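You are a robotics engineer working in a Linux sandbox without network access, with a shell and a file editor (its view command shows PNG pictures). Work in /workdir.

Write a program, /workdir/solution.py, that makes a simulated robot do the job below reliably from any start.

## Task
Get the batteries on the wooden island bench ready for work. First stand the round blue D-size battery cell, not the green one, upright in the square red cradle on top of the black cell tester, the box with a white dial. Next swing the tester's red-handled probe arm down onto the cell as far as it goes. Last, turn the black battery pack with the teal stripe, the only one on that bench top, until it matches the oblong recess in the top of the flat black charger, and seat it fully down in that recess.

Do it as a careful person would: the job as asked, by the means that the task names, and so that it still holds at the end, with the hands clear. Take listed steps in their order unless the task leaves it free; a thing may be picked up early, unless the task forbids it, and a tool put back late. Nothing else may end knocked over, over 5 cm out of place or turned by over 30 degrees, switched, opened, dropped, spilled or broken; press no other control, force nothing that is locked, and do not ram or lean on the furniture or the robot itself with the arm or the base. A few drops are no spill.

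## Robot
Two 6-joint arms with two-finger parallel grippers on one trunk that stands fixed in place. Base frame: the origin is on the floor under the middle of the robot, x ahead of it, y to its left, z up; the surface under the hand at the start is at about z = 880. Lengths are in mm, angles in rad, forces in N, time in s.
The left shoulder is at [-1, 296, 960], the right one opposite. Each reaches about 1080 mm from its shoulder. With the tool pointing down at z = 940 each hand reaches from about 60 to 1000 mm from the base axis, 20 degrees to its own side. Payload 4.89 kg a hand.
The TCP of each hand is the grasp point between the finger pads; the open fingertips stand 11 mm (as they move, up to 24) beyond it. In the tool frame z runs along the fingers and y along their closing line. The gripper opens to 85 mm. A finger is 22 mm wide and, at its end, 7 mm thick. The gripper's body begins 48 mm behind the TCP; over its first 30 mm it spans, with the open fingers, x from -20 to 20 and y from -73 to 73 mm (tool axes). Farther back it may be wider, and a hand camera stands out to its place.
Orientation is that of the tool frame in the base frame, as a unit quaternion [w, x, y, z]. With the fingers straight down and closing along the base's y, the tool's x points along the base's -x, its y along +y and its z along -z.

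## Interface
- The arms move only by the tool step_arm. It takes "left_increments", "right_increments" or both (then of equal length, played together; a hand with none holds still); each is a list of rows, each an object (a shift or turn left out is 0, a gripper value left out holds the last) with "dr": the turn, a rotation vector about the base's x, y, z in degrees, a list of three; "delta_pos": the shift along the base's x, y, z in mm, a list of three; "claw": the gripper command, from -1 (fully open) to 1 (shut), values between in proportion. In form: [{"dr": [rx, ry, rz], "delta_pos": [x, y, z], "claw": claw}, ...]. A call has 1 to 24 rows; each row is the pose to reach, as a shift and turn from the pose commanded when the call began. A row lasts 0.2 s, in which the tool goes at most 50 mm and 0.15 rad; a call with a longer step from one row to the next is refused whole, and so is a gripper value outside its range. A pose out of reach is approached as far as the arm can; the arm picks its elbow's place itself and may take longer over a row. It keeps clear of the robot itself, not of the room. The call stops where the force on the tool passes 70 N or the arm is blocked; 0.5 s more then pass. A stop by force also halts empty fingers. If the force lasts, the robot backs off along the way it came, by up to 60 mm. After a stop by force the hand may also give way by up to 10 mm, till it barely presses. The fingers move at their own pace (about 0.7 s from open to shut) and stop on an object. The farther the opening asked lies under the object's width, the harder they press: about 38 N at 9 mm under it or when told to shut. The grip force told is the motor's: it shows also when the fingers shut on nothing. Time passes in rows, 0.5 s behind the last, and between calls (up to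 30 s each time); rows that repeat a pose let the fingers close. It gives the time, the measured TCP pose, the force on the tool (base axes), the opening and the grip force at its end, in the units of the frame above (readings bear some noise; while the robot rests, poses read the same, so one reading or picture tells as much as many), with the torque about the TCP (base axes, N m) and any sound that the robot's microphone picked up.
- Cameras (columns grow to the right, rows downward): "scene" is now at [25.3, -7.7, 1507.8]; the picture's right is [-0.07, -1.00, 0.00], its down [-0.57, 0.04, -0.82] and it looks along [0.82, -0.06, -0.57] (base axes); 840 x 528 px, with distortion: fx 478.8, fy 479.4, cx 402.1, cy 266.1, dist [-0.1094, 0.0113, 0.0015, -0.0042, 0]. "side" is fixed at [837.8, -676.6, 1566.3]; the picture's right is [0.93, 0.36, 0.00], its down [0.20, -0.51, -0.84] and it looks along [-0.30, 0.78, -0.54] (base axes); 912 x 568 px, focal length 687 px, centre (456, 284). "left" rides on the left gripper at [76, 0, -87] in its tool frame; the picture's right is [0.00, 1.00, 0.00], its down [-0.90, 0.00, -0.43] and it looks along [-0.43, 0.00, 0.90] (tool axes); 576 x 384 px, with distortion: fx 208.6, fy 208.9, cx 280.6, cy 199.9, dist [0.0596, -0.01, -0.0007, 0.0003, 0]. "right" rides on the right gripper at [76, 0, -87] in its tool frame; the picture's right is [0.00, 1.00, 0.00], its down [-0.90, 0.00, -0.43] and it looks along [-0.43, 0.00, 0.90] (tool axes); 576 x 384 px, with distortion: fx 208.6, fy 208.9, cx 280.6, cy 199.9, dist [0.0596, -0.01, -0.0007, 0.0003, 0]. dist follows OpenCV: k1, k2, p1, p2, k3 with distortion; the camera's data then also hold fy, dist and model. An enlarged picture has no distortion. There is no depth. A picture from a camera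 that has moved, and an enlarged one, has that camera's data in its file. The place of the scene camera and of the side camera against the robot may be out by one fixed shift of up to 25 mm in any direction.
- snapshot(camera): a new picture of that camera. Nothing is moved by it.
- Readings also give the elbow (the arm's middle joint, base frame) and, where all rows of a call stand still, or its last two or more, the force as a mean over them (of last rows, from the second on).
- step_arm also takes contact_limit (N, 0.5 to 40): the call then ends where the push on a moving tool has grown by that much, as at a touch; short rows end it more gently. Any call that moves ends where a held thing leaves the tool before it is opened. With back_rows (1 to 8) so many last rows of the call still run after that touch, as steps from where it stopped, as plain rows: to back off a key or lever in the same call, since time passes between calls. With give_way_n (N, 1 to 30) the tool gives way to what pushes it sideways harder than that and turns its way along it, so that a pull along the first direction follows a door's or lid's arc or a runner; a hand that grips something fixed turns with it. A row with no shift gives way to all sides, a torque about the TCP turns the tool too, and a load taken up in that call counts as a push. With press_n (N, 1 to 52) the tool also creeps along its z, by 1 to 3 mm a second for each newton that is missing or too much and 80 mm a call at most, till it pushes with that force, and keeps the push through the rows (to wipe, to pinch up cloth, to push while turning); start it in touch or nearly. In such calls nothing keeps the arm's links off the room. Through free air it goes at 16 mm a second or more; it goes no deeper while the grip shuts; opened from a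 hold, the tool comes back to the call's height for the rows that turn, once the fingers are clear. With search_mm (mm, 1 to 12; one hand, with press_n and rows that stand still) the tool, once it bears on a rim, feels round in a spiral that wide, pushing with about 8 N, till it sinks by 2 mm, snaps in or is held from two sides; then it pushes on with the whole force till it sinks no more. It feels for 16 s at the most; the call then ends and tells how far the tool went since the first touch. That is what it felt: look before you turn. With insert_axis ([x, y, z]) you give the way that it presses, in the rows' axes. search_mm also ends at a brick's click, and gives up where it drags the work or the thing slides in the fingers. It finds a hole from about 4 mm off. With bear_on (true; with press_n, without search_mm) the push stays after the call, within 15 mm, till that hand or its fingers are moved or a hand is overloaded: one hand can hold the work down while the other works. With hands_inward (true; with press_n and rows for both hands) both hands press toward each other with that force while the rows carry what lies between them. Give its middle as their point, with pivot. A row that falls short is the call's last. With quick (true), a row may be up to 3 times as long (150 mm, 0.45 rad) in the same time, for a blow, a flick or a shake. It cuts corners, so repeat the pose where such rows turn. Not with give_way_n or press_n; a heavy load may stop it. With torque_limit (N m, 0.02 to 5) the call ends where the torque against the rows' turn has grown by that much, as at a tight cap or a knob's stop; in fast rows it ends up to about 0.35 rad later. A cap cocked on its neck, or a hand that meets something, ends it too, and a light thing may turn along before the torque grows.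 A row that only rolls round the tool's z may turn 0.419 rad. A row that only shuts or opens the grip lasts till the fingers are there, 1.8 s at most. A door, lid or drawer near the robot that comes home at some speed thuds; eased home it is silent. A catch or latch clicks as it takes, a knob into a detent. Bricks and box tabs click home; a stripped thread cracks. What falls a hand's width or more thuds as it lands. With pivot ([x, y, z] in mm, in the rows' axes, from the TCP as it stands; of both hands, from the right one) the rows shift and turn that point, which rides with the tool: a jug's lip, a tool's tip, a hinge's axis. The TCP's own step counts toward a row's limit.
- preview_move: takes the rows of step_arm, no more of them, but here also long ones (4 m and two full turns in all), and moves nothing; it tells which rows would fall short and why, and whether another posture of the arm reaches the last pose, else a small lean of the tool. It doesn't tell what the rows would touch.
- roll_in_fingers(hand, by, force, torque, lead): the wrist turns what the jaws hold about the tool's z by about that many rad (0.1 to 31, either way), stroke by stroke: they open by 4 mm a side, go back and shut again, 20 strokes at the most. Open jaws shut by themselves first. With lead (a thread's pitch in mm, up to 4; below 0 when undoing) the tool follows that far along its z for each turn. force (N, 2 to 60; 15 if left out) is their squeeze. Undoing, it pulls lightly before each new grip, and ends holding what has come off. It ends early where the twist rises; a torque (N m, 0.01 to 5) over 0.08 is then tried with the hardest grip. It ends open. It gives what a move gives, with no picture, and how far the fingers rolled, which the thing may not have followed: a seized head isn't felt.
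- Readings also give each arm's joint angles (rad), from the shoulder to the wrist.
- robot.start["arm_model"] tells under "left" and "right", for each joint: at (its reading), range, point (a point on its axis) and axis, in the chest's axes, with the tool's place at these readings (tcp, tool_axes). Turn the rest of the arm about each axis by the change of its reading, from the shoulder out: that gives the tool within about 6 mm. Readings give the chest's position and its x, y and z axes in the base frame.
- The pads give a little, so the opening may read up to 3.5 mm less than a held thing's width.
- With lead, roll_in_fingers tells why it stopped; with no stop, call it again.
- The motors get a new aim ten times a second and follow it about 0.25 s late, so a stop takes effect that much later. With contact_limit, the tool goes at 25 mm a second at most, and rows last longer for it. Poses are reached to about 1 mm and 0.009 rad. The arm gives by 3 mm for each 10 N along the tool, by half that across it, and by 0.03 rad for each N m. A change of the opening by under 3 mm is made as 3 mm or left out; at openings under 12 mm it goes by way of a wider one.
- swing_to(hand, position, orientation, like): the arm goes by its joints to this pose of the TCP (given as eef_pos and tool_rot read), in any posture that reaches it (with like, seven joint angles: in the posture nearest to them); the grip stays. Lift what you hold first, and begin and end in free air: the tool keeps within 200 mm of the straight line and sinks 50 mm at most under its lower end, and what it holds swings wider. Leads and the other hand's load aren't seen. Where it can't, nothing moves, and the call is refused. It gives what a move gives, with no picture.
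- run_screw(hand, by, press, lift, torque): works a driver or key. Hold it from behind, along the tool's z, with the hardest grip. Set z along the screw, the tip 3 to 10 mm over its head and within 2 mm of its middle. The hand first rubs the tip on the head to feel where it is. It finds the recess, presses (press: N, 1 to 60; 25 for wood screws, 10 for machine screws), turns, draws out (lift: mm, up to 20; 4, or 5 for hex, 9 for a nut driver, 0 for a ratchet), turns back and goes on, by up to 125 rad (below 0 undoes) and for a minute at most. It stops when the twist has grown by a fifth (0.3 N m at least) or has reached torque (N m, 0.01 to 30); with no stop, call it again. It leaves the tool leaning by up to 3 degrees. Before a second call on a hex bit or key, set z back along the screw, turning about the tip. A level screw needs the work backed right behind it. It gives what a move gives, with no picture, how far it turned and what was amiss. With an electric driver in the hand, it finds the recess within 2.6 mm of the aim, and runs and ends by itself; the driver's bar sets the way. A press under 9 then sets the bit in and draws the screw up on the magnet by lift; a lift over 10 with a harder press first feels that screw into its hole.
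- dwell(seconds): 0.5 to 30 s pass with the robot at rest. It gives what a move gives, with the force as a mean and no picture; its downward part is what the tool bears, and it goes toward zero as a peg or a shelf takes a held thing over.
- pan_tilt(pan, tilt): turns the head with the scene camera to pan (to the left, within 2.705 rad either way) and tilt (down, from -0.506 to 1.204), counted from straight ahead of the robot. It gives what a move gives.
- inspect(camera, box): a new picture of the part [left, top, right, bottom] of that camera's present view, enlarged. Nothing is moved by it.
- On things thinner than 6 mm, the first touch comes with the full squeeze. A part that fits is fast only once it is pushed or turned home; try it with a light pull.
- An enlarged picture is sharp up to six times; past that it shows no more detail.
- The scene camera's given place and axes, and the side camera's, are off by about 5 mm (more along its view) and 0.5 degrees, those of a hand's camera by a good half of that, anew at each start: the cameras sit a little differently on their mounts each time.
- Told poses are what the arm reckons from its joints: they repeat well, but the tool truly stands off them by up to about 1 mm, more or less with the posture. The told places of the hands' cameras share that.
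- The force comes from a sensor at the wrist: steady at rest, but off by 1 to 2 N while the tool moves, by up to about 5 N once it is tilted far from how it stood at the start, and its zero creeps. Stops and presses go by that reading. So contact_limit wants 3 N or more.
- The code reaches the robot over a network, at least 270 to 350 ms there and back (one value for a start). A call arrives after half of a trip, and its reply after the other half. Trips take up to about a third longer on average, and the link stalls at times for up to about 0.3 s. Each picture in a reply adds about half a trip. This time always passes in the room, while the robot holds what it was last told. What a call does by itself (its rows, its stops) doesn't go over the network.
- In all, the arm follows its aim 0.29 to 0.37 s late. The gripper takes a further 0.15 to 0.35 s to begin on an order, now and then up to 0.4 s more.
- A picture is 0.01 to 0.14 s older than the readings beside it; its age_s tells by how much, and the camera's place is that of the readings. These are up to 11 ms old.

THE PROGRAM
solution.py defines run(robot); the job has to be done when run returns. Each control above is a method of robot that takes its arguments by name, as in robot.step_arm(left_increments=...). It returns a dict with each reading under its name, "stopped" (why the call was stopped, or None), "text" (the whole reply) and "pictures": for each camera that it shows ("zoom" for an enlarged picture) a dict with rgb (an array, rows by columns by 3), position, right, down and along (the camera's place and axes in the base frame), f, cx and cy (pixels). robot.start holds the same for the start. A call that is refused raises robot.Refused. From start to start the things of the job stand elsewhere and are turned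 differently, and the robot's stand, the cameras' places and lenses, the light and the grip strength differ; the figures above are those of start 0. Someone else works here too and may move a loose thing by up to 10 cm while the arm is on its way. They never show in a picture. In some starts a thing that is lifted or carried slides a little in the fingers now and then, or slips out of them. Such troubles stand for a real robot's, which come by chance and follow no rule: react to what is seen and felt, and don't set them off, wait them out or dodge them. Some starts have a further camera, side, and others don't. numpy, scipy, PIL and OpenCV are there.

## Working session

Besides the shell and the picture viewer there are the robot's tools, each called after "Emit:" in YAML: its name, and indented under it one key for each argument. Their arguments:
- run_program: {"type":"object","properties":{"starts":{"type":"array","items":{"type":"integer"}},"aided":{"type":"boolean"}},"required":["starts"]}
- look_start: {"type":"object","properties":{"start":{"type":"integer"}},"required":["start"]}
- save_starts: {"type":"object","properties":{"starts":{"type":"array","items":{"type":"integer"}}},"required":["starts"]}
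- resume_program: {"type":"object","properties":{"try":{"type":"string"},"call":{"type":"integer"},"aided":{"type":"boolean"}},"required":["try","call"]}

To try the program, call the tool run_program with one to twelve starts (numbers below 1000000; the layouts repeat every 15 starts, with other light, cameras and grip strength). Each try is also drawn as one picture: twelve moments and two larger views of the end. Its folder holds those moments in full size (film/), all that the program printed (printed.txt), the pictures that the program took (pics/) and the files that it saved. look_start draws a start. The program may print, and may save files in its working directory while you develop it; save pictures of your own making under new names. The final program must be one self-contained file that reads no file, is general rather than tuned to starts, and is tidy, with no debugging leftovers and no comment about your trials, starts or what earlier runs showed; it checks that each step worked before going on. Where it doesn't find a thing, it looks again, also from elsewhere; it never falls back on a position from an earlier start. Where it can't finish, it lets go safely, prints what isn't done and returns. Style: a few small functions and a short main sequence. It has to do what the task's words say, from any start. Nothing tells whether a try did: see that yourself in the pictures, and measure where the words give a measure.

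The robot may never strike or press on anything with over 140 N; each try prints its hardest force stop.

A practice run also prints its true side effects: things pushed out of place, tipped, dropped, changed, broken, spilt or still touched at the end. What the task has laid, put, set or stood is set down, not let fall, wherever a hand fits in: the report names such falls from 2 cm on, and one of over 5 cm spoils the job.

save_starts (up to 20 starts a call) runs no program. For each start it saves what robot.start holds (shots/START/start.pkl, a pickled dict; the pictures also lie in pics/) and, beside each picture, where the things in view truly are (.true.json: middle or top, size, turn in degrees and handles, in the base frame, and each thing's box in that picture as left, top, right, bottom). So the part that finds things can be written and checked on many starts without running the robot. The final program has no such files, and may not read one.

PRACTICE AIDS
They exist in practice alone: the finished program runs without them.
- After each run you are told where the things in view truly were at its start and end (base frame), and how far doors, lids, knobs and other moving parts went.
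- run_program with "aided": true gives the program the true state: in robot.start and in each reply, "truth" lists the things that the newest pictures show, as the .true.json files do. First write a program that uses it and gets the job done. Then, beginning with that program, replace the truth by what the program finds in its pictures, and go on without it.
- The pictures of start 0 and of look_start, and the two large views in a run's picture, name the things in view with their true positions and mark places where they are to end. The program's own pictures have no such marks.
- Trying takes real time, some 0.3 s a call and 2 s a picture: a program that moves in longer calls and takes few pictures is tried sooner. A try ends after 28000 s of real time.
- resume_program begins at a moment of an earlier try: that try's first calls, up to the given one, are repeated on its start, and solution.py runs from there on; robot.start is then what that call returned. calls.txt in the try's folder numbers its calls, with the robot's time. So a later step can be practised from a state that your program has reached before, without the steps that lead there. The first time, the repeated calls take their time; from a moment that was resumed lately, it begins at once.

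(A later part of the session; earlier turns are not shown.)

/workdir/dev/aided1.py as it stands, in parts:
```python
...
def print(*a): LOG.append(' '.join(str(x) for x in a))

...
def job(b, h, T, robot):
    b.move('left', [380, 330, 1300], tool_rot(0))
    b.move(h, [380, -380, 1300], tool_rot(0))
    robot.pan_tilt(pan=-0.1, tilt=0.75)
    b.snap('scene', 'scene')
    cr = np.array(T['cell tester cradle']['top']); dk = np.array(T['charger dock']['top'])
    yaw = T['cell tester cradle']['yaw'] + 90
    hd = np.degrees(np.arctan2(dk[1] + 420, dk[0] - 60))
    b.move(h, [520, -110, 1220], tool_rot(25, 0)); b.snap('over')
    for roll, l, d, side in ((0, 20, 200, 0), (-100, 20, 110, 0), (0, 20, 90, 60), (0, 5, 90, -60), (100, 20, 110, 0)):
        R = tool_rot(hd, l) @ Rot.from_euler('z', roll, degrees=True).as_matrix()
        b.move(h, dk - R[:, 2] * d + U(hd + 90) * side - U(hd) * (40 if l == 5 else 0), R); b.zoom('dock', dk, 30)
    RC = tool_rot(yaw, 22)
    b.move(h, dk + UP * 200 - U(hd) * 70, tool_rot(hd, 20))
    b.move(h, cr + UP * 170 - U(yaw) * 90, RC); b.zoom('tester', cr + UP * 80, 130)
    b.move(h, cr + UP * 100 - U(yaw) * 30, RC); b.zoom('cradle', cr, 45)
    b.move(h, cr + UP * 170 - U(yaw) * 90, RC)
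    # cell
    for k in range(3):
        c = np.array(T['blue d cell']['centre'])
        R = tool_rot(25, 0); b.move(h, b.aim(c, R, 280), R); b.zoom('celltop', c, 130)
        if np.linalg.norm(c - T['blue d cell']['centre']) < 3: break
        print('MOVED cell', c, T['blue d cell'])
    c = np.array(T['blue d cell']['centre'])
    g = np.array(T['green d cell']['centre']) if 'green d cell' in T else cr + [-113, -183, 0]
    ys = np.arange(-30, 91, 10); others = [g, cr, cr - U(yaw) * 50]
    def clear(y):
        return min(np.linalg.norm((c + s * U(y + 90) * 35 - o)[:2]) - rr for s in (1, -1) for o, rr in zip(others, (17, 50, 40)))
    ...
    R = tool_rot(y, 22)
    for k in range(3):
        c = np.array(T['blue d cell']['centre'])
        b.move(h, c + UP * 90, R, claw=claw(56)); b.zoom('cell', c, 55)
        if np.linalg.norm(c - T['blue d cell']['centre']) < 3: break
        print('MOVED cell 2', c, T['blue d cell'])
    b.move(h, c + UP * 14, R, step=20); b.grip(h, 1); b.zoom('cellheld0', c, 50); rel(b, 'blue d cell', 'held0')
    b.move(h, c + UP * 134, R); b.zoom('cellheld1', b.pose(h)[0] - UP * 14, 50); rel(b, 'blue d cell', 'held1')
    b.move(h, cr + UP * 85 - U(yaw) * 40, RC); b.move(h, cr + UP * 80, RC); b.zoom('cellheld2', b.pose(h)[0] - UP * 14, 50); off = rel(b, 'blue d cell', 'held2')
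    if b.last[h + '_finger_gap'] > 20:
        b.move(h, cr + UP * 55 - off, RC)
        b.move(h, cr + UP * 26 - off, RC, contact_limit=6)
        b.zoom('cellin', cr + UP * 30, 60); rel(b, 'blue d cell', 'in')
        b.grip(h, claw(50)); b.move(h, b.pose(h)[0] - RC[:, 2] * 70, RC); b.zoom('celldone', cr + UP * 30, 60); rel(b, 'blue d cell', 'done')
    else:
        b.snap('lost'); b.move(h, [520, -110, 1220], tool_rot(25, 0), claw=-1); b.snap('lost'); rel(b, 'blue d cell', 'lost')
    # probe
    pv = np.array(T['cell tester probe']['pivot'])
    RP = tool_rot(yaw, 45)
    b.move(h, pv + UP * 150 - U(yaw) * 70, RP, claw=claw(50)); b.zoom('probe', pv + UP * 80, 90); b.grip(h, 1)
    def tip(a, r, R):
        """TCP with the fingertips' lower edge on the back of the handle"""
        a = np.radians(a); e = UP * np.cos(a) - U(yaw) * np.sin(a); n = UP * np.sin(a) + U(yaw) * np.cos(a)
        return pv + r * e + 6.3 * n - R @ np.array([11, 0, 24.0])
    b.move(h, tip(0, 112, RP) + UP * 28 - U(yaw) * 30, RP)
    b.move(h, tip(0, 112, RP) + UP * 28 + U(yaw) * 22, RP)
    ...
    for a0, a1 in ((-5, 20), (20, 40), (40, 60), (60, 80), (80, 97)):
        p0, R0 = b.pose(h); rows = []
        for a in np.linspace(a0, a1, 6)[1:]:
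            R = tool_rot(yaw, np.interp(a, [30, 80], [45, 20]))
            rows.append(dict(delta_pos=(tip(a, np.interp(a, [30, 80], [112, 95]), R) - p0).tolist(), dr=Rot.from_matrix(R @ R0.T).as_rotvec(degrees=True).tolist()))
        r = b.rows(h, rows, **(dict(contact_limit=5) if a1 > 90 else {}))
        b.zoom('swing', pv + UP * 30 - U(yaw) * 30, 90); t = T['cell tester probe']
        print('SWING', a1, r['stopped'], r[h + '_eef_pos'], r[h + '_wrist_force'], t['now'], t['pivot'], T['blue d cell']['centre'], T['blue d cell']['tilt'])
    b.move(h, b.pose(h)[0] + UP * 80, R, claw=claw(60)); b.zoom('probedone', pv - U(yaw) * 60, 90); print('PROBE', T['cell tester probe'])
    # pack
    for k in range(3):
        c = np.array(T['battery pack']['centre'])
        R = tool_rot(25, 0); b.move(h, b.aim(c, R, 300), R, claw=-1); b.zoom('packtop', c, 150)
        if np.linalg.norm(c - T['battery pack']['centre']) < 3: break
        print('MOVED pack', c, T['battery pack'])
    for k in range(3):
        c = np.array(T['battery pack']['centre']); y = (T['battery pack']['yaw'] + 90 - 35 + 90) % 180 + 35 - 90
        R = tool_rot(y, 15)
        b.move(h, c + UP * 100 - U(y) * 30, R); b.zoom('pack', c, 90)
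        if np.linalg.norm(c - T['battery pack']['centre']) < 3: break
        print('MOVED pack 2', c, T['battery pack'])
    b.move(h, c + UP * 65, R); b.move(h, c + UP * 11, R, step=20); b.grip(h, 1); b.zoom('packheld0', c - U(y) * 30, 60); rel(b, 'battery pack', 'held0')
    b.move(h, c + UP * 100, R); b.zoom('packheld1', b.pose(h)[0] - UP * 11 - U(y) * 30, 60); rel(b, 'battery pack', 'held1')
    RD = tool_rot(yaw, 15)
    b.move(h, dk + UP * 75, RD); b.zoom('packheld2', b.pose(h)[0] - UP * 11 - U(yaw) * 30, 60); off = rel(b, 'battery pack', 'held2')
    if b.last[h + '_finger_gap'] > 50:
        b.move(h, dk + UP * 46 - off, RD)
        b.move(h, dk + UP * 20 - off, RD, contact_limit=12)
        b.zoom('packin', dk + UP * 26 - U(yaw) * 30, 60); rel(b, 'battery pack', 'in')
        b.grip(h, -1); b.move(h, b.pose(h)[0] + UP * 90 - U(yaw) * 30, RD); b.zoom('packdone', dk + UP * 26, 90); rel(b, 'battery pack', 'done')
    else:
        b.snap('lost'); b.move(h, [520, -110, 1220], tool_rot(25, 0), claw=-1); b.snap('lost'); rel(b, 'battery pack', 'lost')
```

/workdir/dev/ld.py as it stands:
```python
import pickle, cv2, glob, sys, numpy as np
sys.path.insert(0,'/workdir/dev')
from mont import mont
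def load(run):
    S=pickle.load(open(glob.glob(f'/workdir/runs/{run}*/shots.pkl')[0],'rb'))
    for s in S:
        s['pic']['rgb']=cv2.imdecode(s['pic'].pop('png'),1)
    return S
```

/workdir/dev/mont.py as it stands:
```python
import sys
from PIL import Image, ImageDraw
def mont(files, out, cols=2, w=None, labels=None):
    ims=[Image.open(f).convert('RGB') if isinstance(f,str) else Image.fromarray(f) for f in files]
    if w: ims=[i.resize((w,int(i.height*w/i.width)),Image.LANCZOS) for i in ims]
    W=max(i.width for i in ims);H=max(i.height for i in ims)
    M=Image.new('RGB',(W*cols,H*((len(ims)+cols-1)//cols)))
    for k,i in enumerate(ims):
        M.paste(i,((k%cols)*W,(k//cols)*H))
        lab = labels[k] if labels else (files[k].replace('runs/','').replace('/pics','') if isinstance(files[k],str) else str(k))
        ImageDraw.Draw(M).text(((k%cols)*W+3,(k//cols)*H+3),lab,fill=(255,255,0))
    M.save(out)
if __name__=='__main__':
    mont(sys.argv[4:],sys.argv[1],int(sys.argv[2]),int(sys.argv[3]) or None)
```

View /tmp/a.png

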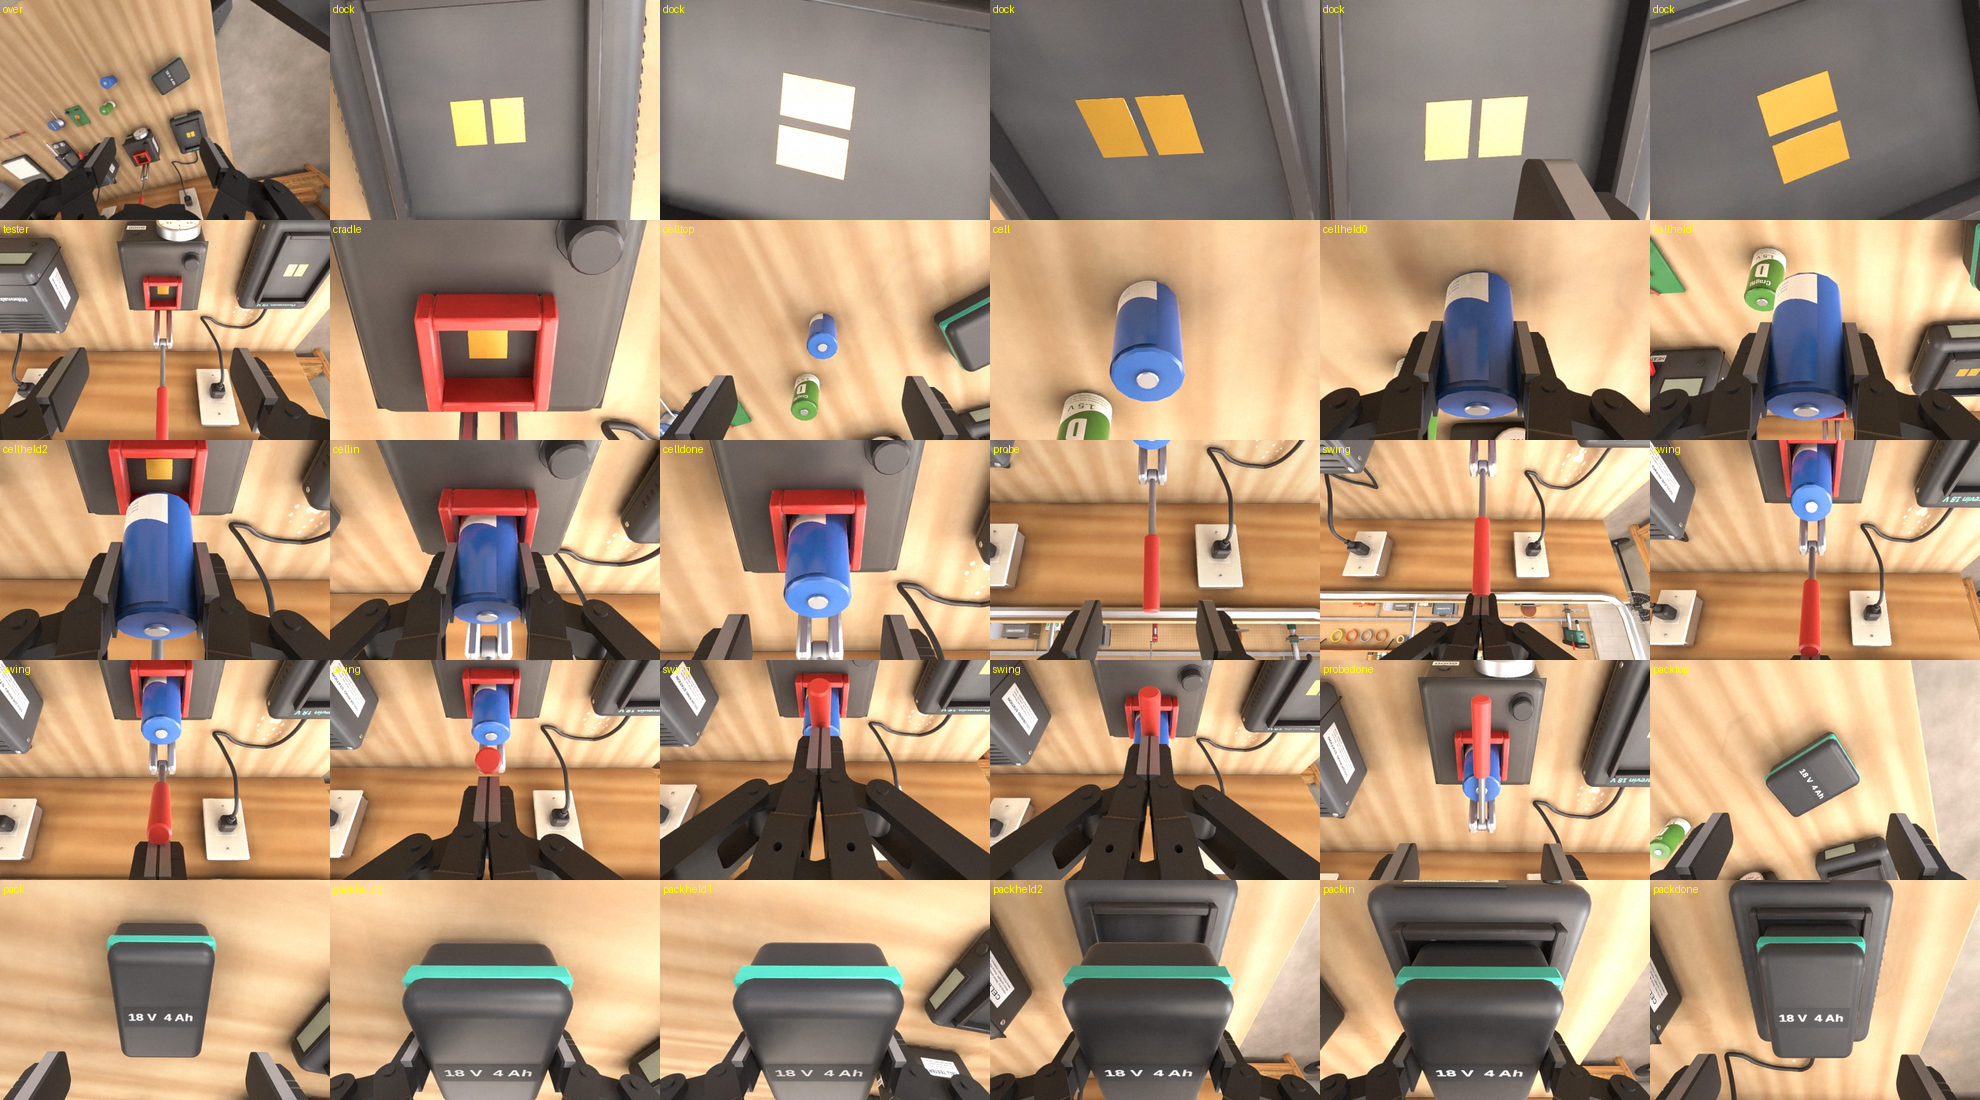

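```bash
cd /workdir; cat > dev/p1.py <<'E'
"""Stand the blue cell in the tester, lower the probe onto it and seat the pack in its charger.

Poses are 4 x 4 matrices in the base frame; lengths are in mm and angles in degrees.
"""
from collections import namedtuple

import cv2
import numpy as np
from numpy.linalg import inv, norm
from scipy.ndimage import map_coordinates
from scipy.optimize import least_squares
from scipy.spatial.transform import Rotation

BENCH = 880.0


class Trouble(Exception):
    """A step cannot go on as it was planned."""


# Geometry

def shift(x, y, z):
    pose = np.eye(4)
    pose[:3, 3] = x, y, z
    return pose


def turn(x, y, z):
    pose = np.eye(4)
    pose[:3, :3] = cv2.Rodrigues(np.radians([x, y, z]))[0]
    return pose


def nudge(by):
    return shift(*by[:3]) @ turn(*by[3:])


def rotation(pose):
    return Rotation.from_matrix(pose[:3, :3]).as_rotvec(degrees=True)


def place(pose):
    return pose[:3, 3]


def apply(pose, points):
    return points @ pose[:3, :3].T + place(pose)


def block(x, y, low, high):
    return np.array([(a, b, z) for a in (-x, x) for b in (-y, y) for z in (low, high)], float)


def rod(radius, low, high):
    angles = np.linspace(0, 2 * np.pi, 32, endpoint=False)
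    return np.array([(radius * np.cos(a), radius * np.sin(a), z) for a in angles for z in (low, high)])


def stances(heights, span, step, pitch=0):
    return [shift(0, 0, BENCH + height) @ turn(0, 0, yaw) @ turn(0, pitch, 0)
            for height in heights for yaw in range(0, span, step)]


# What the things look like: coloured convex parts in each thing's own frame

Part = namedtuple("Part", "colour points band", defaults=[False])
HINGE = shift(41, 0, 62)
CRADLE = Part("red", block(24.5, 24.5, 0, 16))
HANDLE = Part("red", rod(6.25, 60, 126))
CONTACTS = Part("bright", block(11, 14.5, 0, 0.2))
CELLP = Part("blue", rod(16.5, -30, 30))
STRIPE = Part("teal", block(53.5, 35.5, 4, 12), True)
TEXT = Part("bright", block(3.5, 25, 26, 26.2))

HUES = {"red": (335, 14, 0.33, 60), "blue": (195, 255, 0.25, 30), "teal": (135, 185, 0.27, 45),
        "wood": (14, 60, 0.2, 70)}


class View:
    """An undistorted picture with its camera's pose."""

    def __init__(self, picture, mount, target):
        self.rgb = cv2.GaussianBlur(picture["rgb"].astype(np.float32), (0, 0), 0.7)
        self.focal, self.centre = picture["f"], np.array([picture["cx"], picture["cy"]])
        self.camera = np.eye(4)
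        self.camera[:3] = np.transpose([picture[key] for key in ("right", "down", "along", "position")])
        self.camera = self.camera @ mount
        self.scale = self.focal / apply(inv(self.camera), target)[2]
        self.masks = {}

    def project(self, points, mount=np.eye(4)):
        seen = apply(inv(self.camera @ mount), points)
        return self.centre + self.focal * seen[..., :2] / seen[..., 2:]

    def on_level(self, pixel, height):
        ray = self.camera[:3, :3] @ np.append(pixel - self.centre, self.focal)
        return place(self.camera) + ray * (height - self.camera[2, 3]) / ray[2]

    def mask(self, colour):
        if colour not in self.masks:
            if colour == "bright":
                def square(size):
                    return np.ones((int(size * self.scale) | 1,) * 2, np.uint8)
                shine = 2 * self.rgb[..., 0] - self.rgb[..., 2]
                above = cv2.morphologyEx(shine, cv2.MORPH_TOPHAT, square(36))
                found = above > np.maximum(cv2.dilate(above, square(4)) / 2, 25)
                found = cv2.morphologyEx(found.astype(np.uint8), cv2.MORPH_CLOSE, square(6))
            else:
                hue, saturation, value = cv2.split(cv2.cvtColor(self.rgb, cv2.COLOR_RGB2HSV))
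                if colour == "black":
                    found = (saturation < 0.3) & (value < 190) | (value < 60)
                else:
                    first, last, least_saturation, least_value = HUES[colour]
                    found = (((hue - first) % 360 < (last - first) % 360)
                             & (saturation > least_saturation) & (value > least_value))
            self.masks[colour] = found.astype(np.uint8)
        return self.masks[colour]

    def outline(self, part, pose):
        """The corners of the part's outline: in the thing's frame and in the picture."""
        points = part.points
        if part.band:
            eye = apply(inv(pose), place(self.camera))
            facing = (points[:, :2] * (eye - points)[:, :2] > 0).any(axis=1)
            points = points[facing] if facing.any() else points
        pixels = self.project(apply(pose, points)).astype(np.float32)
        corners = cv2.convexHull(pixels, returnPoints=False)[:, 0]
        return points[corners], pixels[corners]

    def edges(self, part, pose, reach):
        """Points along the part's outline, their normals and the nearest pixels where its colour ends."""
        corners, pixels = self.outline(part, pose)
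        sides = np.roll(pixels, -1, axis=0) - pixels
        lengths = norm(sides, axis=1)
        index = np.interp((np.arange(SAMPLES) + 0.5) / SAMPLES * lengths.sum(),
                          np.append(0, lengths.cumsum()), np.arange(len(sides) + 1))
        side, share = index.astype(int), index[:, None] % 1
        points = corners[side] * (1 - share) + np.roll(corners, -1, axis=0)[side] * share
        normals = sides[side] @ [[0, -1], [1, 0]] / lengths[side, None]
        steps = np.arange(-np.ceil(reach * self.scale) - 1, np.ceil(reach * self.scale) + 2)
        lines = self.project(apply(pose, points))[:, None] + steps[:, None] * normals[:, None]
        soft = cv2.GaussianBlur(self.mask(part.colour).astype(np.float32), (0, 0), 1.0)
        level = map_coordinates(soft, [lines[..., 1], lines[..., 0]], order=1, cval=np.nan) - 0.5
        ends = (level[:, :-1] > 0) & (level[:, 1:] <= 0)
        hit = np.flatnonzero(ends.any(axis=1))
        at = np.where(ends[hit], abs(steps[:-1] + 0.5), np.inf).argmin(axis=1)
        beyond = level[hit, at] / (level[hit, at] - level[hit, at + 1])
        return points[hit], normals[hit], lines[hit, at] + beyond[:, None] * normals[hit]

SAMPLES = 120

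def fit(views, parts, pose, slack, reach=10, mount_slack=(0,) * 6):
    """Adjust a pose, and the camera's mount if it has slack, till the outlines lie on the colour edges.

    Gives the pose, the mount's correction and the share of the first part's outline that was met.
    """
    def misfit(change, edges):
        moved, mount = pose @ nudge(change[:6] * slack), nudge(change[6:] * mount_slack)
        return [((view.project(apply(moved, points), mount) - pixels) * normals).sum(axis=1) / view.scale
                for view, (points, normals, pixels) in edges]

    change = np.zeros(12)
    for within in (reach, reach, reach / 2, reach / 4, 1.5, 1):
        moved, mount = pose @ nudge(change[:6] * slack), nudge(change[6:] * mount_slack)
        edges = [(view, view.edges(part, moved, within)) for part in parts for view in views]
        change = least_squares(lambda c: np.concatenate(misfit(c, edges) + [c]), change,
                               loss="soft_l1", f_scale=within / 3, ftol=1e-4).x
    return pose @ nudge(change[:6] * slack), nudge(change[6:] * mount_slack), np.mean([len(e[1][0]) for e in edges[:len(views)]]) / SAMPLES
E
cat > /tmp/t1.py <<'E'
import sys; sys.path.insert(0,'dev')
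from ld import *; from p1 import *
import pickle
S=[]; L=[]
for run in ['004_start9','004_start2','004_start4','004_start6','004_start8','004_start11']:
    for s in load(run):
        if s['tag']=='dock' or s['tag'] in('pack','packheld2'):
            t=s['T']['charger dock']['top'] if s['tag']=='dock' else s['T']['battery pack']['centre']
            v=View(s['pic'],np.eye(4),np.array(t,float))
            im=s['pic']['rgb'].copy(); m=v.mask('bright')
            cv2.drawContours(im,cv2.findContours(m,cv2.RETR_LIST,cv2.CHAIN_APPROX_NONE)[0],-1,(255,0,255),2)
            S.append(im); L.append(run[4:])
mont(S,'/tmp/a.png',7,280,L)
E
python /tmp/t1.py
```

```text
(no output)
```

View /tmp/a.png

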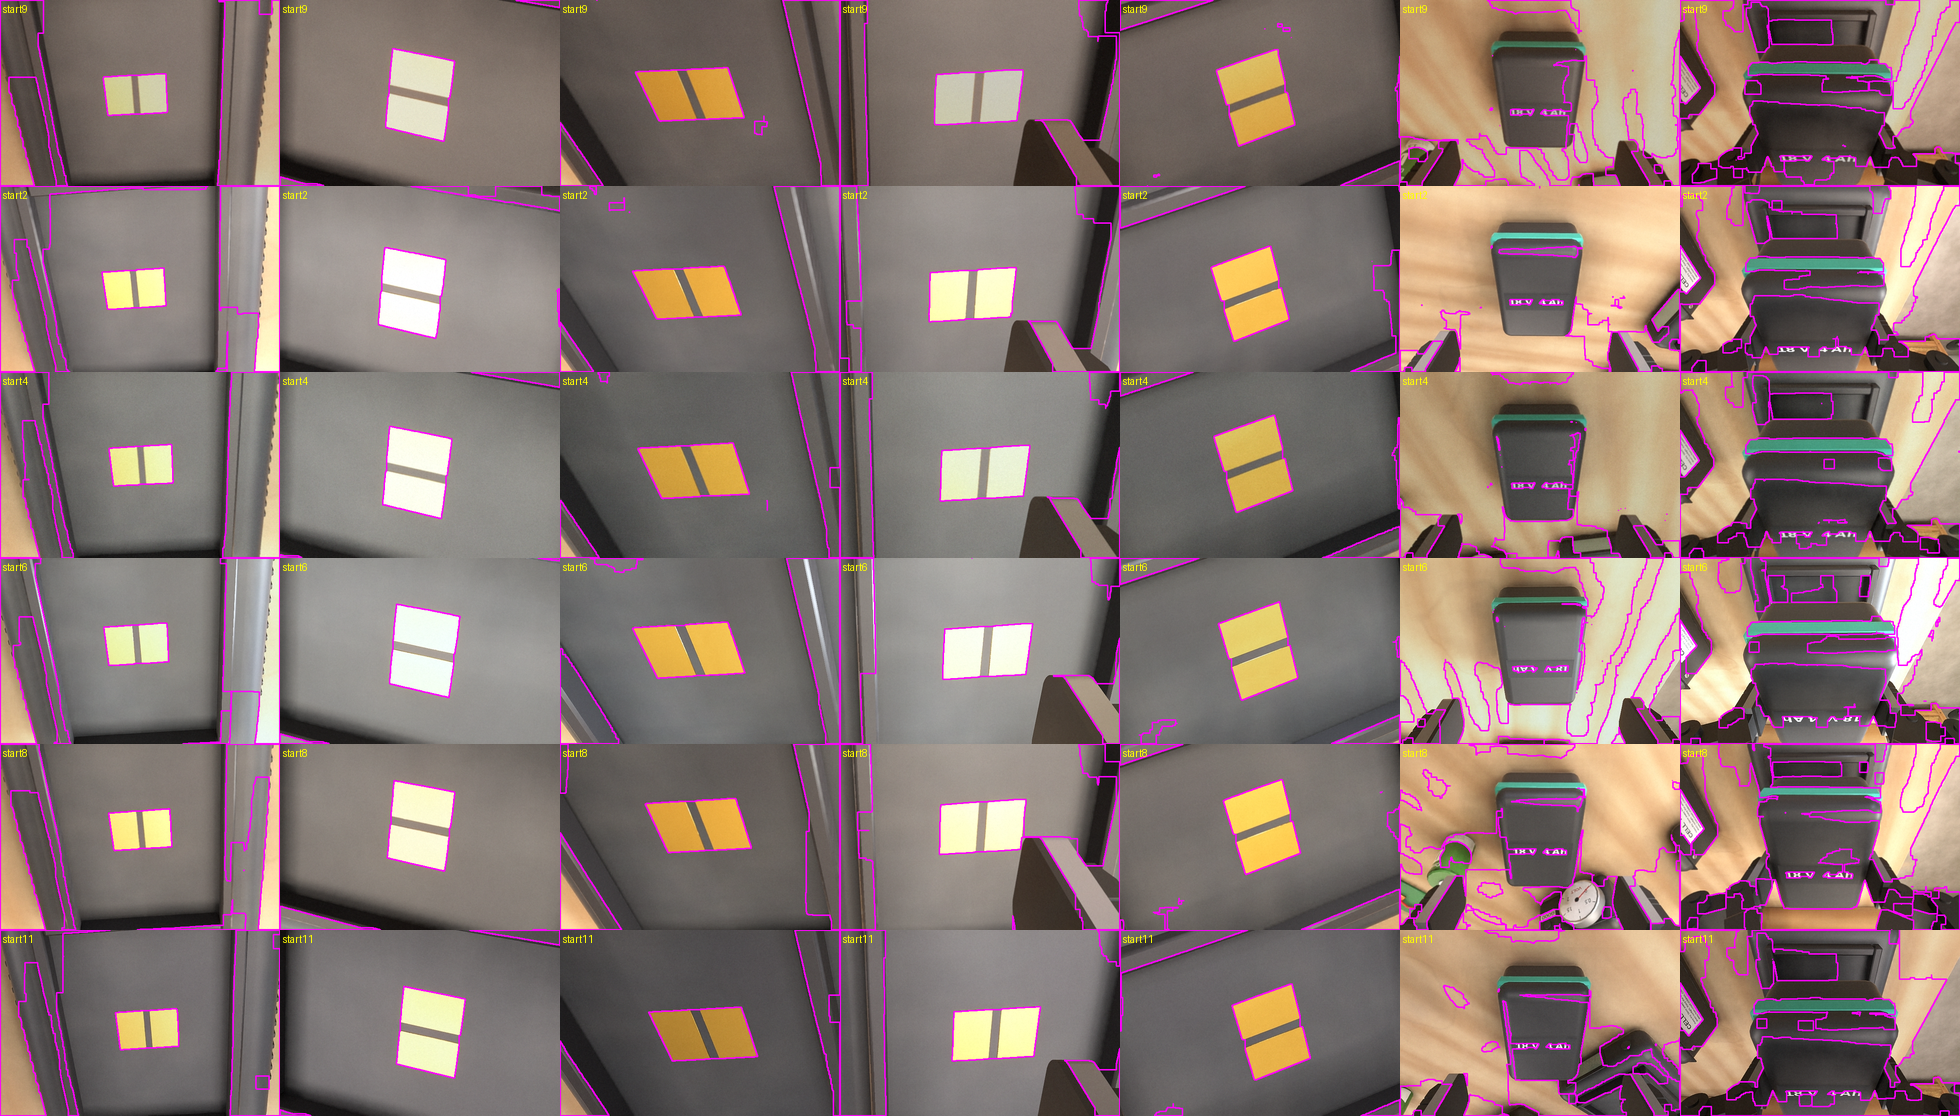

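```bash
cd /workdir; python - <<'E'
s=open('dev/p1.py').read()
s=s.replace('''            if colour == "bright":
                def square(size):
                    return np.ones((int(size * self.scale) | 1,) * 2, np.uint8)
                shine = 2 * self.rgb[..., 0] - self.rgb[..., 2]
                above = cv2.morphologyEx(shine, cv2.MORPH_TOPHAT, square(36))
                found = above > np.maximum(cv2.dilate(above, square(4)) / 2, 25)
                found = cv2.morphologyEx(found.astype(np.uint8), cv2.MORPH_CLOSE, square(6))
''','''            if colour in MARKS:
                width, gap, contrast = MARKS[colour]
                wide, near, bridge = (np.ones((int(size * self.scale + 1) | 1,) * 2) for size in (width, 4, gap))
                above = cv2.morphologyEx(2 * self.rgb[..., 0] - self.rgb[..., 2], cv2.MORPH_TOPHAT, wide)
                found = above > np.maximum(cv2.dilate(above, near) / 2, contrast)
                found = cv2.morphologyEx(found.astype(np.uint8), cv2.MORPH_CLOSE, bridge)
''')
s=s.replace('CONTACTS = Part("bright"','CONTACTS = Part("gold"').replace('TEXT = Part("bright"','TEXT = Part("white"')
s=s.replace('HUES = {','MARKS = {"gold": (36, 5, 25), "white": (5, 9, 45)}\nHUES = {')
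open('dev/p1.py','w').write(s)
E
cat > /tmp/t2.py <<'E'
import sys,time; sys.path.insert(0,'dev')
from ld import *; from p1 import *
import pickle
np.set_printoptions(precision=2,suppress=True,linewidth=200)
RUNS=['004_start9','004_start2','004_start4','004_start6','004_start8','004_start11']
M={}
for run in RUNS:
    D=[s for s in load(run) if s['tag']=='dock']
    t=np.array(D[0]['T']['charger dock']['top']); P=shift(*t)@turn(0,0,45)
    t0=time.time()
    V=[View(s['pic'],np.eye(4),t) for s in D]
    Q,m,sup=fit(V,[CONTACTS],P,[10,10,3,0,0,5],10,[4,4,5,.4,.4,.4])
    print(run,place(Q)-t,rotation(Q),place(m),rotation(m),sup,time.time()-t0); M[run]=m
pickle.dump(M,open('/tmp/mounts2.pkl','wb'))
E
python /tmp/t2.py
```

```text
004_start9 [0.31 0.19 0.59] [ 0.    0.   44.85] [0.73 0.76 2.4 ] [ 0.37  0.02 -0.06] 0.47833333333333333 0.1325981616973877
004_start2 [ 1.19 -1.2  -0.03] [ 0.    0.   45.05] [ 0.24  0.01 -0.08] [-0.    0.01 -0.  ] 0.0016666666666666668 0.18767213821411133
004_start4 [-0.93 -0.33  0.63] [ 0.    0.   45.18] [ 0.08 -1.09  3.14] [ 0.12  0.07 -0.13] 0.5633333333333332 0.16343355178833008
004_start6 [-0.63 -1.71  0.09] [ 0.    0.   44.92] [-1.06 -0.75  4.85] [-0.14  0.11  0.23] 0.8766666666666667 0.13562417030334473
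004_start8 [-0.52  0.77 -1.53] [ 0.    0.   45.14] [ 0.07  2.04 -1.09] [ 0.17  0.09 -0.12] 0.535 0.1448378562927246
004_start11 [0.34 1.   0.84] [ 0.    0.   44.98] [-0.04 -1.15  1.52] [ 0.01 -0.29 -0.03] 0.21666666666666667 0.15922999382019043
```

```bash
cd /workdir; python - <<'E'
s=open('dev/p1.py').read()
s=s.replace('''    def project(self, points, mount=np.eye(4)):
        seen = apply(inv(self.camera @ mount), points)
''','''    def project(self, points):
        seen = apply(inv(self.camera), points)
''')
s=s[:s.index('def fit(')]+'''def fit(views, parts, pose, slack, reach=10, mount_slack=0):
    """Adjust a pose, and the camera's mount if it has slack, till the outlines lie on the colour edges.

    Gives the pose, the mount's correction and the share of the first part's outline that was met.
    """
    def posed(view, change):
        camera = view.camera @ nudge(change[6:] * mount_slack)
        return view.camera @ inv(camera) @ pose @ nudge(change[:6] * slack)

    def misfit(change, edges):
        gaps = [((view.project(apply(posed(view, change), points)) - pixels) * normals).sum(axis=1) / view.scale
                for view, points, normals, pixels in edges]
        return np.concatenate(gaps + [change])

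    change = np.zeros(12)
    for within in (reach, reach, reach / 2, reach / 4, 1.5, 1):
        edges = [(view, *view.edges(part, posed(view, change), within)) for part in parts for view in views]
        change = least_squares(misfit, change, args=[edges], loss="soft_l1", f_scale=within / 3, ftol=1e-4).x
    met = np.mean([len(points) for _, points, _, _ in edges[:len(views)]]) / SAMPLES
    return pose @ nudge(change[:6] * slack), nudge(change[6:] * mount_slack), met
'''
open('dev/p1.py','w').write(s)
E
python /tmp/t2.py
cat > /tmp/t3.py <<'E'
import sys,time; sys.path.insert(0,'dev')
from ld import *; from p1 import *
import pickle
np.set_printoptions(precision=2,suppress=True,linewidth=200)
RUNS=['004_start9','004_start2','004_start4','004_start6','004_start8','004_start11']
M=pickle.load(open('/tmp/mounts2.pkl','rb'))
DATA={r:load(r) for r in RUNS}
def dims(tags,name,posef,make,d0,colour,band=False,free=(1,1,1,0,0,1)):
    """shared dims, one pose per run"""
    G=[]
    for r in RUNS:
        S=[s for s in DATA[r] if s['tag'] in tags and s['T'][name].get('tilt',0)==0]
        P=[posef(s['T'][name]) for s in S]
        G+= [(RUNS.index(r),View(s['pic'],M[r],place(p)),p) for s,p in zip(S,P)]
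    n=len(d0); x=np.r_[d0,np.zeros(6*len(RUNS))]; free=np.array(free)*.7
    for reach in (4,2,1.5,1,1):
        base=make(x[:n]); Ed=[]
        for k,v,p in G:
            q=p@nudge(x[n+6*k:n+6*k+6]*free); pts,nor,pix=v.edges(Part(colour,base,band),q,reach)
            # express points as convex combos via linear map of dims
            lo,hi=base.min(0),base.max(0); Ed.append((k,v,p,(pts-lo)/(hi-lo),nor,pix))
        def res(y):
            b=make(y[:n]); lo,hi=b.min(0),b.max(0)
            return np.concatenate([((v.project(apply(p@nudge(y[n+6*k:n+6*k+6]*free),lo+t*(hi-lo)))-pix)*nor).sum(1)/v.scale for k,v,p,t,nor,pix in Ed]+[y[n:]*2,(y[:n]-d0)*.1])
        o=least_squares(res,x,loss='soft_l1',f_scale=.3); x=o.x
    print(name,colour,x[:n],'rms',np.sqrt(np.mean(o.fun**2)).round(2),'met',np.round([len(e[3])/120 for e in Ed],2)); print(x[n:].reshape(-1,6).mean(0)*free)
    return G,x
if __name__=='__main__':
    dims(['tester','cradle','celldone'],'cell tester cradle',lambda t:shift(*t['top'])@turn(0,0,45),lambda d:block(d[0],d[1],d[2],d[3]),[24.5,24.5,0,16],'red',free=(1,1,.5,0,0,1))
    dims(['celltop','cell'],'blue d cell',lambda t:shift(*t['centre']),lambda d:rod(*d),[16.5,-30,30],'blue',free=(1,1,.5,0,0,0))
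    pk=lambda t:shift(*t['centre'])@turn(0,0,t['yaw']+90)
    dims(['packtop','pack','packheld0','packdone'],'battery pack',pk,lambda d:block(*d),[53.5,35.5,4,12],'teal',True,free=(1,1,.5,0,0,1))
    dims(['packtop','pack','packdone'],'battery pack',pk,lambda d:block(d[0],d[1],d[2],d[2]+.1),[3.5,25,26],'white',free=(1,1,.5,0,0,1))
    dims(['probe'],'cell tester probe',lambda t:shift(*t['pivot'])@turn(0,0,45)@turn(0,-t['now'],0),lambda d:rod(*d),[6.25,60,126],'red',free=(1,1,.5,0,0,0))
    dims(['probedone'],'cell tester probe',lambda t:shift(*t['pivot'])@turn(0,0,45)@turn(0,-t['now'],0),lambda d:rod(*d),[6.25,60,126],'red',free=(1,1,.5,0,0,0))
    dims(['dock'],'charger dock',lambda t:shift(*t['top'])@turn(0,0,45),lambda d:block(d[0],d[1],d[2],d[2]+.1),[11,14.5,0],'gold',free=(1,1,1,0,0,1))
E
python /tmp/t3.py
```

```text
004_start9 [ 0.52 -0.11  1.61] [ 0.    0.   45.08] [1.94 0.64 0.91] [ 0.22  0.15 -0.29] 0.9966666666666666 0.18615937232971191
004_start2 [ 1.41 -0.48  0.86] [ 0.  0. 45.] [ 3.22 -3.11 -0.8 ] [-0.02 -0.02 -0.15] 1.0 0.18315887451171875
004_start4 [-0.64 -0.07 -0.29] [ 0.    0.   44.94] [ 0.36 -1.99  3.91] [ 0.02 -0.01  0.03] 1.0 0.18566656112670898
004_start6 [-0.61 -1.6  -0.25] [ 0.    0.   44.81] [-1.13 -0.57  5.63] [-0.05  0.1   0.35] 0.9966666666666666 0.1726391315460205
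004_start8 [-0.89  0.25 -0.02] [ 0.    0.   44.97] [ 0.62  4.15 -2.52] [ 0.44 -0.06 -0.01] 1.0 0.17080998420715332
004_start11 [0.3  1.5  0.65] [ 0.    0.   45.04] [-0.91 -2.36  1.41] [ 0.13 -0.1  -0.01] 1.0 0.17631840705871582
cell tester cradle red [25.4  26.35 -3.7  13.38] rms 0.83 met [0.97 0.94 0.82 0.95 0.96 0.81 0.97 0.95 0.79 0.82 0.85 0.77 0.94 0.93 0.95 0.96 0.8 ]
[ 2.98 -0.37 -0.21  0.   -0.   -0.04]
blue d cell blue [ 15.55 -25.25  28.88] rms 0.71 met [0.49 0.42 0.76 0.83 0.77 0.83 0.66 0.68 0.62 0.76 0.64 0.72]
[-0.88 -0.56 -0.    0.    0.   -0.  ]
battery pack teal [52.64 34.09  2.74 12.82] rms 0.57 met [0.25 0.94 0.85 0.95 0.39 0.94 0.93 0.95 0.93 0.92 0.92 0.94 0.14 0.92 0.92 0.96 0.28 0.94 0.92 0.9  0.28 0.93 0.94 0.93]
[-0.17 -0.1   0.1   0.    0.   -0.21]
battery pack white [ 3.05 22.76 27.7 ] rms 0.72 met [0.62 0.98 0.99 0.91 0.98 0.97 0.78 0.98 0.99 0.93 0.99 0.98 0.97 0.99 0.96 0.92 0.99 0.98]
[-0.05 -0.07 -0.37  0.   -0.   -0.13]
cell tester probe red [  6.08  64.25 125.47] rms 0.51 met [1.   0.99 1.   0.75 1.   1.  ]
[-0.   -0.03  0.04 -0.    0.   -0.  ]
cell tester probe red [  6.76  63.4  124.04] rms 0.68 met [0.82 0.84 0.83 0.5  0.68 0.86]
[-0.18 -0.07 -0.07 -0.   -0.    0.  ]
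charger dock gold [11.03 14.55  0.37] rms 0.2 met [1.   0.99 1.   1.   0.99 1.   1.   1.   1.   0.99 1.   1.   1.   1.   1.   1.   1.   1.   1.   0.99 1.   1.   1.   1.   1.   1.   1.   1.   1.   0.99]
[-0.04 -0.07  0.1  -0.   -0.   -0.01]
```

```bash
cd /workdir; cat > /tmp/t4.py <<'E'
import sys; sys.path.insert(0,'/tmp')
from t3 import *
def draw(im,v,part,p,col=(0,255,0),reach=3):
    c,px=v.outline(part,p)
    cv2.polylines(im,[(px*16).astype(np.int32)],True,col,1,cv2.LINE_AA,4)
    for q in v.edges(part,p,reach)[2]: cv2.circle(im,tuple((q*16).astype(int)),20,(255,255,0),-1,cv2.LINE_AA,4)
if __name__=='__main__':
  I=[]
  for r in RUNS[:3]:
    for s in DATA[r]:
        if s['tag'] in('cradle','cell','cellheld2'):
            if s['tag']=='cradle': p=shift(*s['T']['cell tester cradle']['top'])@turn(0,0,45); part=CRADLE
            else: p=shift(*s['T']['blue d cell']['centre']); part=CELLP
            v=View(s['pic'],M[r],place(p)); im=s['pic']['rgb'].copy(); draw(im,v,part,p); I.append(im)
  mont(I,'/tmp/a.png',3)
E
python /tmp/t4.py
```

```text
(no output)
```

View /tmp/a.png

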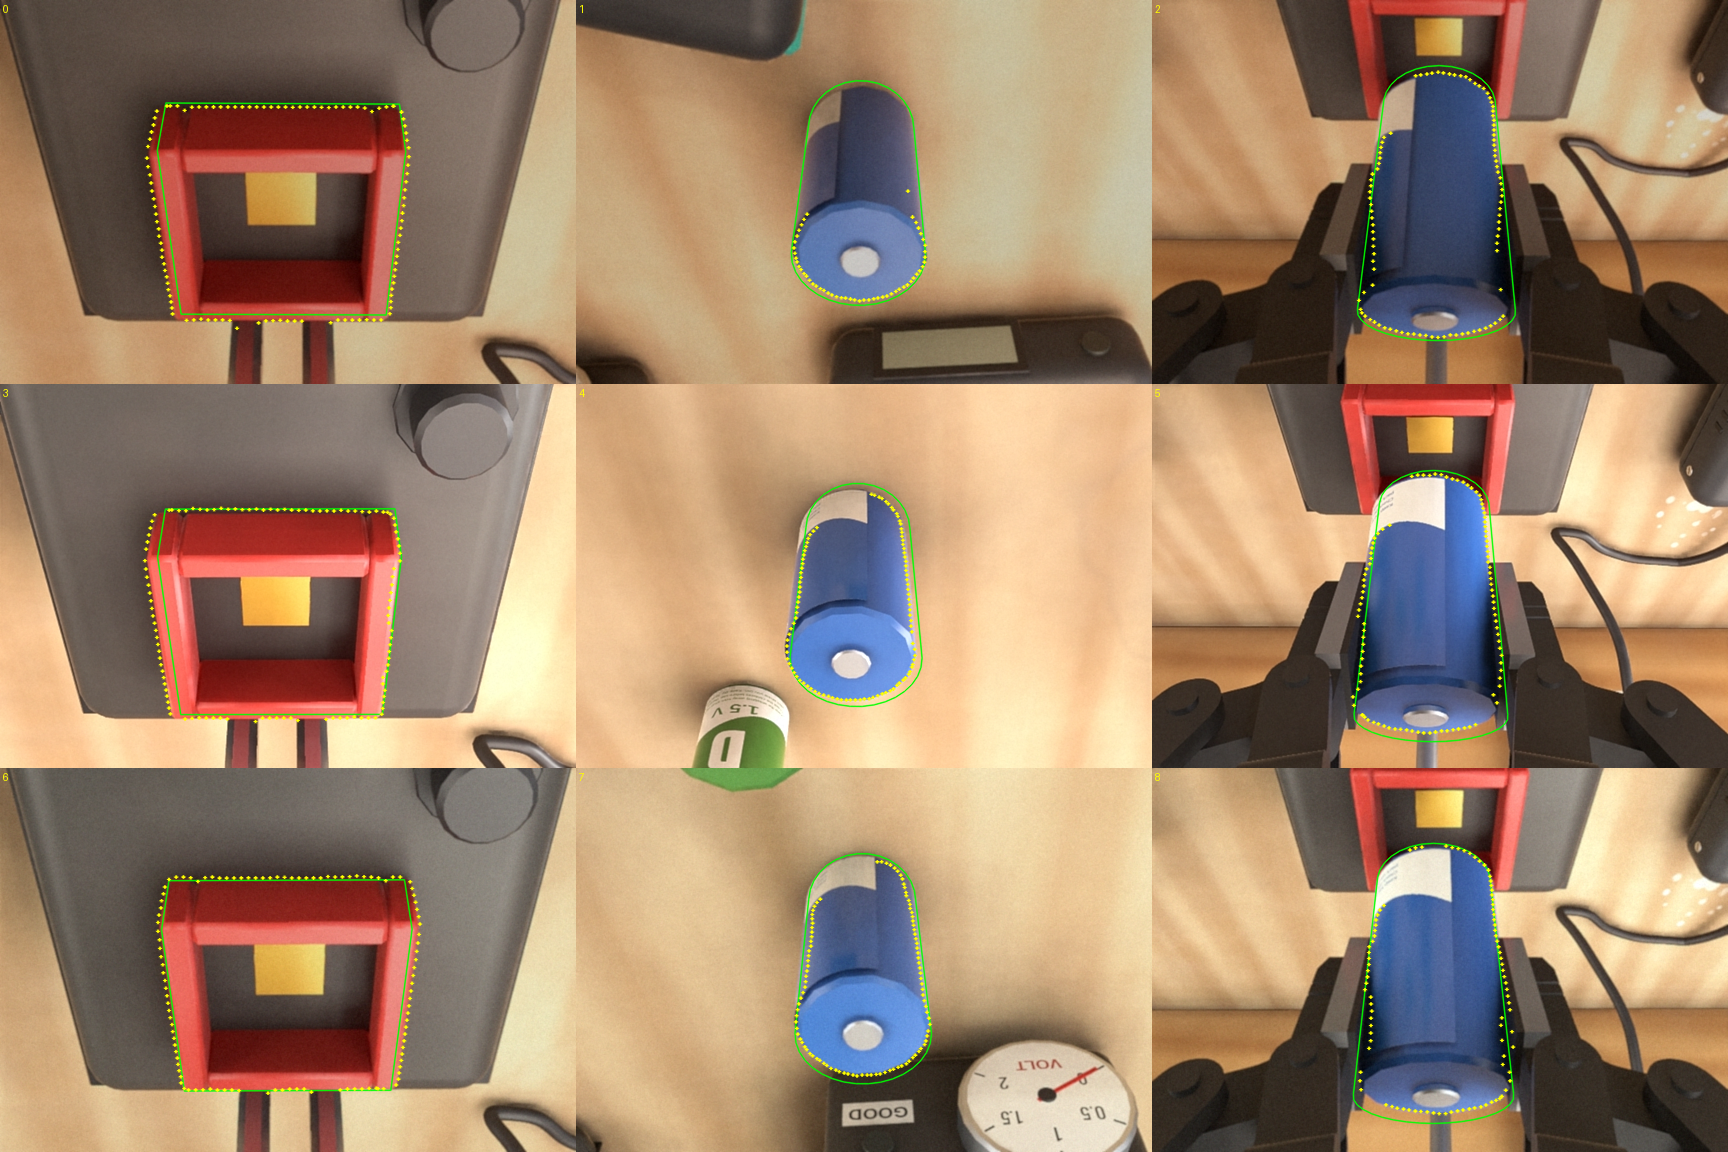

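```bash
cd /workdir; python - <<'E'
s=open('dev/p1.py').read()
a=s.index('        steps = np.arange(-np.ceil'); b=s.index('SAMPLES = 120')
s=s[:a]+'''        steps = np.arange(-2 * int(reach * self.scale) - 6, 2 * int(reach * self.scale) + 7) / 2
        lines = self.project(apply(pose, points))[:, None] + steps[:, None] * normals[:, None]
        level = map_coordinates(self.tint(part.colour), [lines[..., 1], lines[..., 0]], order=1, cval=np.nan)
        drop = np.nan_to_num(level[:, :-6] - level[:, 6:])
        best = drop.argmax(axis=1)
        hit = np.flatnonzero((drop.max(axis=1) > 25) & (best > 0) & (best < drop.shape[1] - 1))
        return points[hit], normals[hit], lines[hit, best[hit] + 3]

    def tint(self, colour):
        if colour in TINTS:
            return self.rgb @ np.float32(TINTS[colour])
        return cv2.GaussianBlur(self.mask(colour) * np.float32(100), (0, 0), 1)

TINTS = {"red": (1, -2, 1), "blue": (-1, 0, 1), "teal": (-1, 2, -1), "gold": (2, 0, -1)}
'''+s[b:]
open('dev/p1.py','w').write(s)
s=open('/tmp/t3.py').read()
s=s.replace("dims(['tester','cradle','celldone'],'cell tester cradle',lambda t:shift(*t['top'])@turn(0,0,45),lambda d:block(d[0],d[1],d[2],d[3]),[24.5,24.5,0,16]","dims(['tester','cradle','celldone'],'cell tester cradle',lambda t:shift(*t['top'])@turn(0,0,45),lambda d:block(d[0],d[0],d[1],d[2]),[25.5,0,16]")
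open('/tmp/t3.py','w').write(s)
E
python /tmp/t2.py; python /tmp/t3.py; python /tmp/t4.py
```

```text
004_start9 [ 0.67 -0.01  1.08] [ 0.    0.   45.01] [1.96 0.52 1.18] [ 0.24  0.14 -0.24] 0.9466666666666667 0.13079833984375
004_start2 [ 1.41 -0.48  0.81] [ 0.    0.   45.02] [ 3.21 -3.12 -0.82] [-0.02 -0.02 -0.15] 0.9516666666666667 0.12956571578979492
004_start4 [-0.58 -0.02 -0.56] [ 0.    0.   44.91] [ 0.38 -2.08  4.05] [ 0.02 -0.01  0.06] 0.95 0.12415266036987305
004_start6 [-0.57 -1.57 -0.42] [ 0.    0.   44.79] [-1.16 -0.62  5.77] [-0.04  0.11  0.37] 0.9483333333333334 0.12498331069946289
004_start8 [-0.86  0.27 -0.14] [ 0.    0.   44.97] [ 0.67  4.13 -2.51] [ 0.45 -0.07 -0.  ] 0.95 0.12341070175170898
004_start11 [0.3  1.51 0.62] [ 0.    0.   45.03] [-0.92 -2.36  1.42] [ 0.13 -0.1  -0.01] 0.95 0.14948153495788574
cell tester cradle red [25.48  0.72 15.13] rms 0.47 met [1.   0.98 0.79 1.   1.   0.81 1.   0.98 0.79 1.   0.98 0.81 1.   0.98 1.   0.98 0.81]
[ 0.65 -0.19 -0.11  0.    0.   -0.03]
blue d cell blue [ 16.42 -26.61  27.73] rms 0.54 met [0.93 0.88 0.87 0.84 0.88 0.82 0.83 0.78 0.98 0.92 0.72 0.69]
[-0.9  -0.58  0.   -0.   -0.   -0.  ]
battery pack teal [53.25 34.64  3.68 13.3 ] rms 0.48 met [0.92 0.93 0.92 0.93 0.59 0.89 0.87 0.95 0.92 0.89 0.88 0.92 0.38 0.88 0.86 0.91 0.22 0.95 0.88 0.88 0.6  0.92 0.92 0.92]
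[-0.48  0.09 -0.2  -0.   -0.   -0.23]
battery pack white [ 3.07 22.82 27.64] rms 0.69 met [0.6  0.98 0.99 0.89 0.98 0.95 0.78 0.98 1.   0.89 0.99 0.98 0.94 0.99 0.92 0.92 0.99 0.98]
[-0.02 -0.05 -0.38 -0.    0.   -0.15]
cell tester probe red [  6.17  64.56 125.63] rms 0.38 met [1.   1.   1.   0.96 1.   1.  ]
[-0.15 -0.05  0.02 -0.    0.    0.  ]
cell tester probe red [  6.39  63.33 124.16] rms 0.61 met [0.89 0.88 0.9  0.65 0.85 0.95]
[ 0.32  0.1  -0.09  0.   -0.    0.  ]
charger dock gold [11.02 14.53  0.28] rms 0.19 met [0.95 0.94 0.95 0.93 0.95 0.96 0.94 0.95 0.95 0.95 0.95 0.95 0.95 0.94 0.95 0.94 0.94 0.95 0.95 0.95 0.95 0.95 0.94 0.95 0.95 0.95 0.94 0.95 0.95 0.95]
[ 0.   -0.08  0.01 -0.   -0.   -0.03]
```

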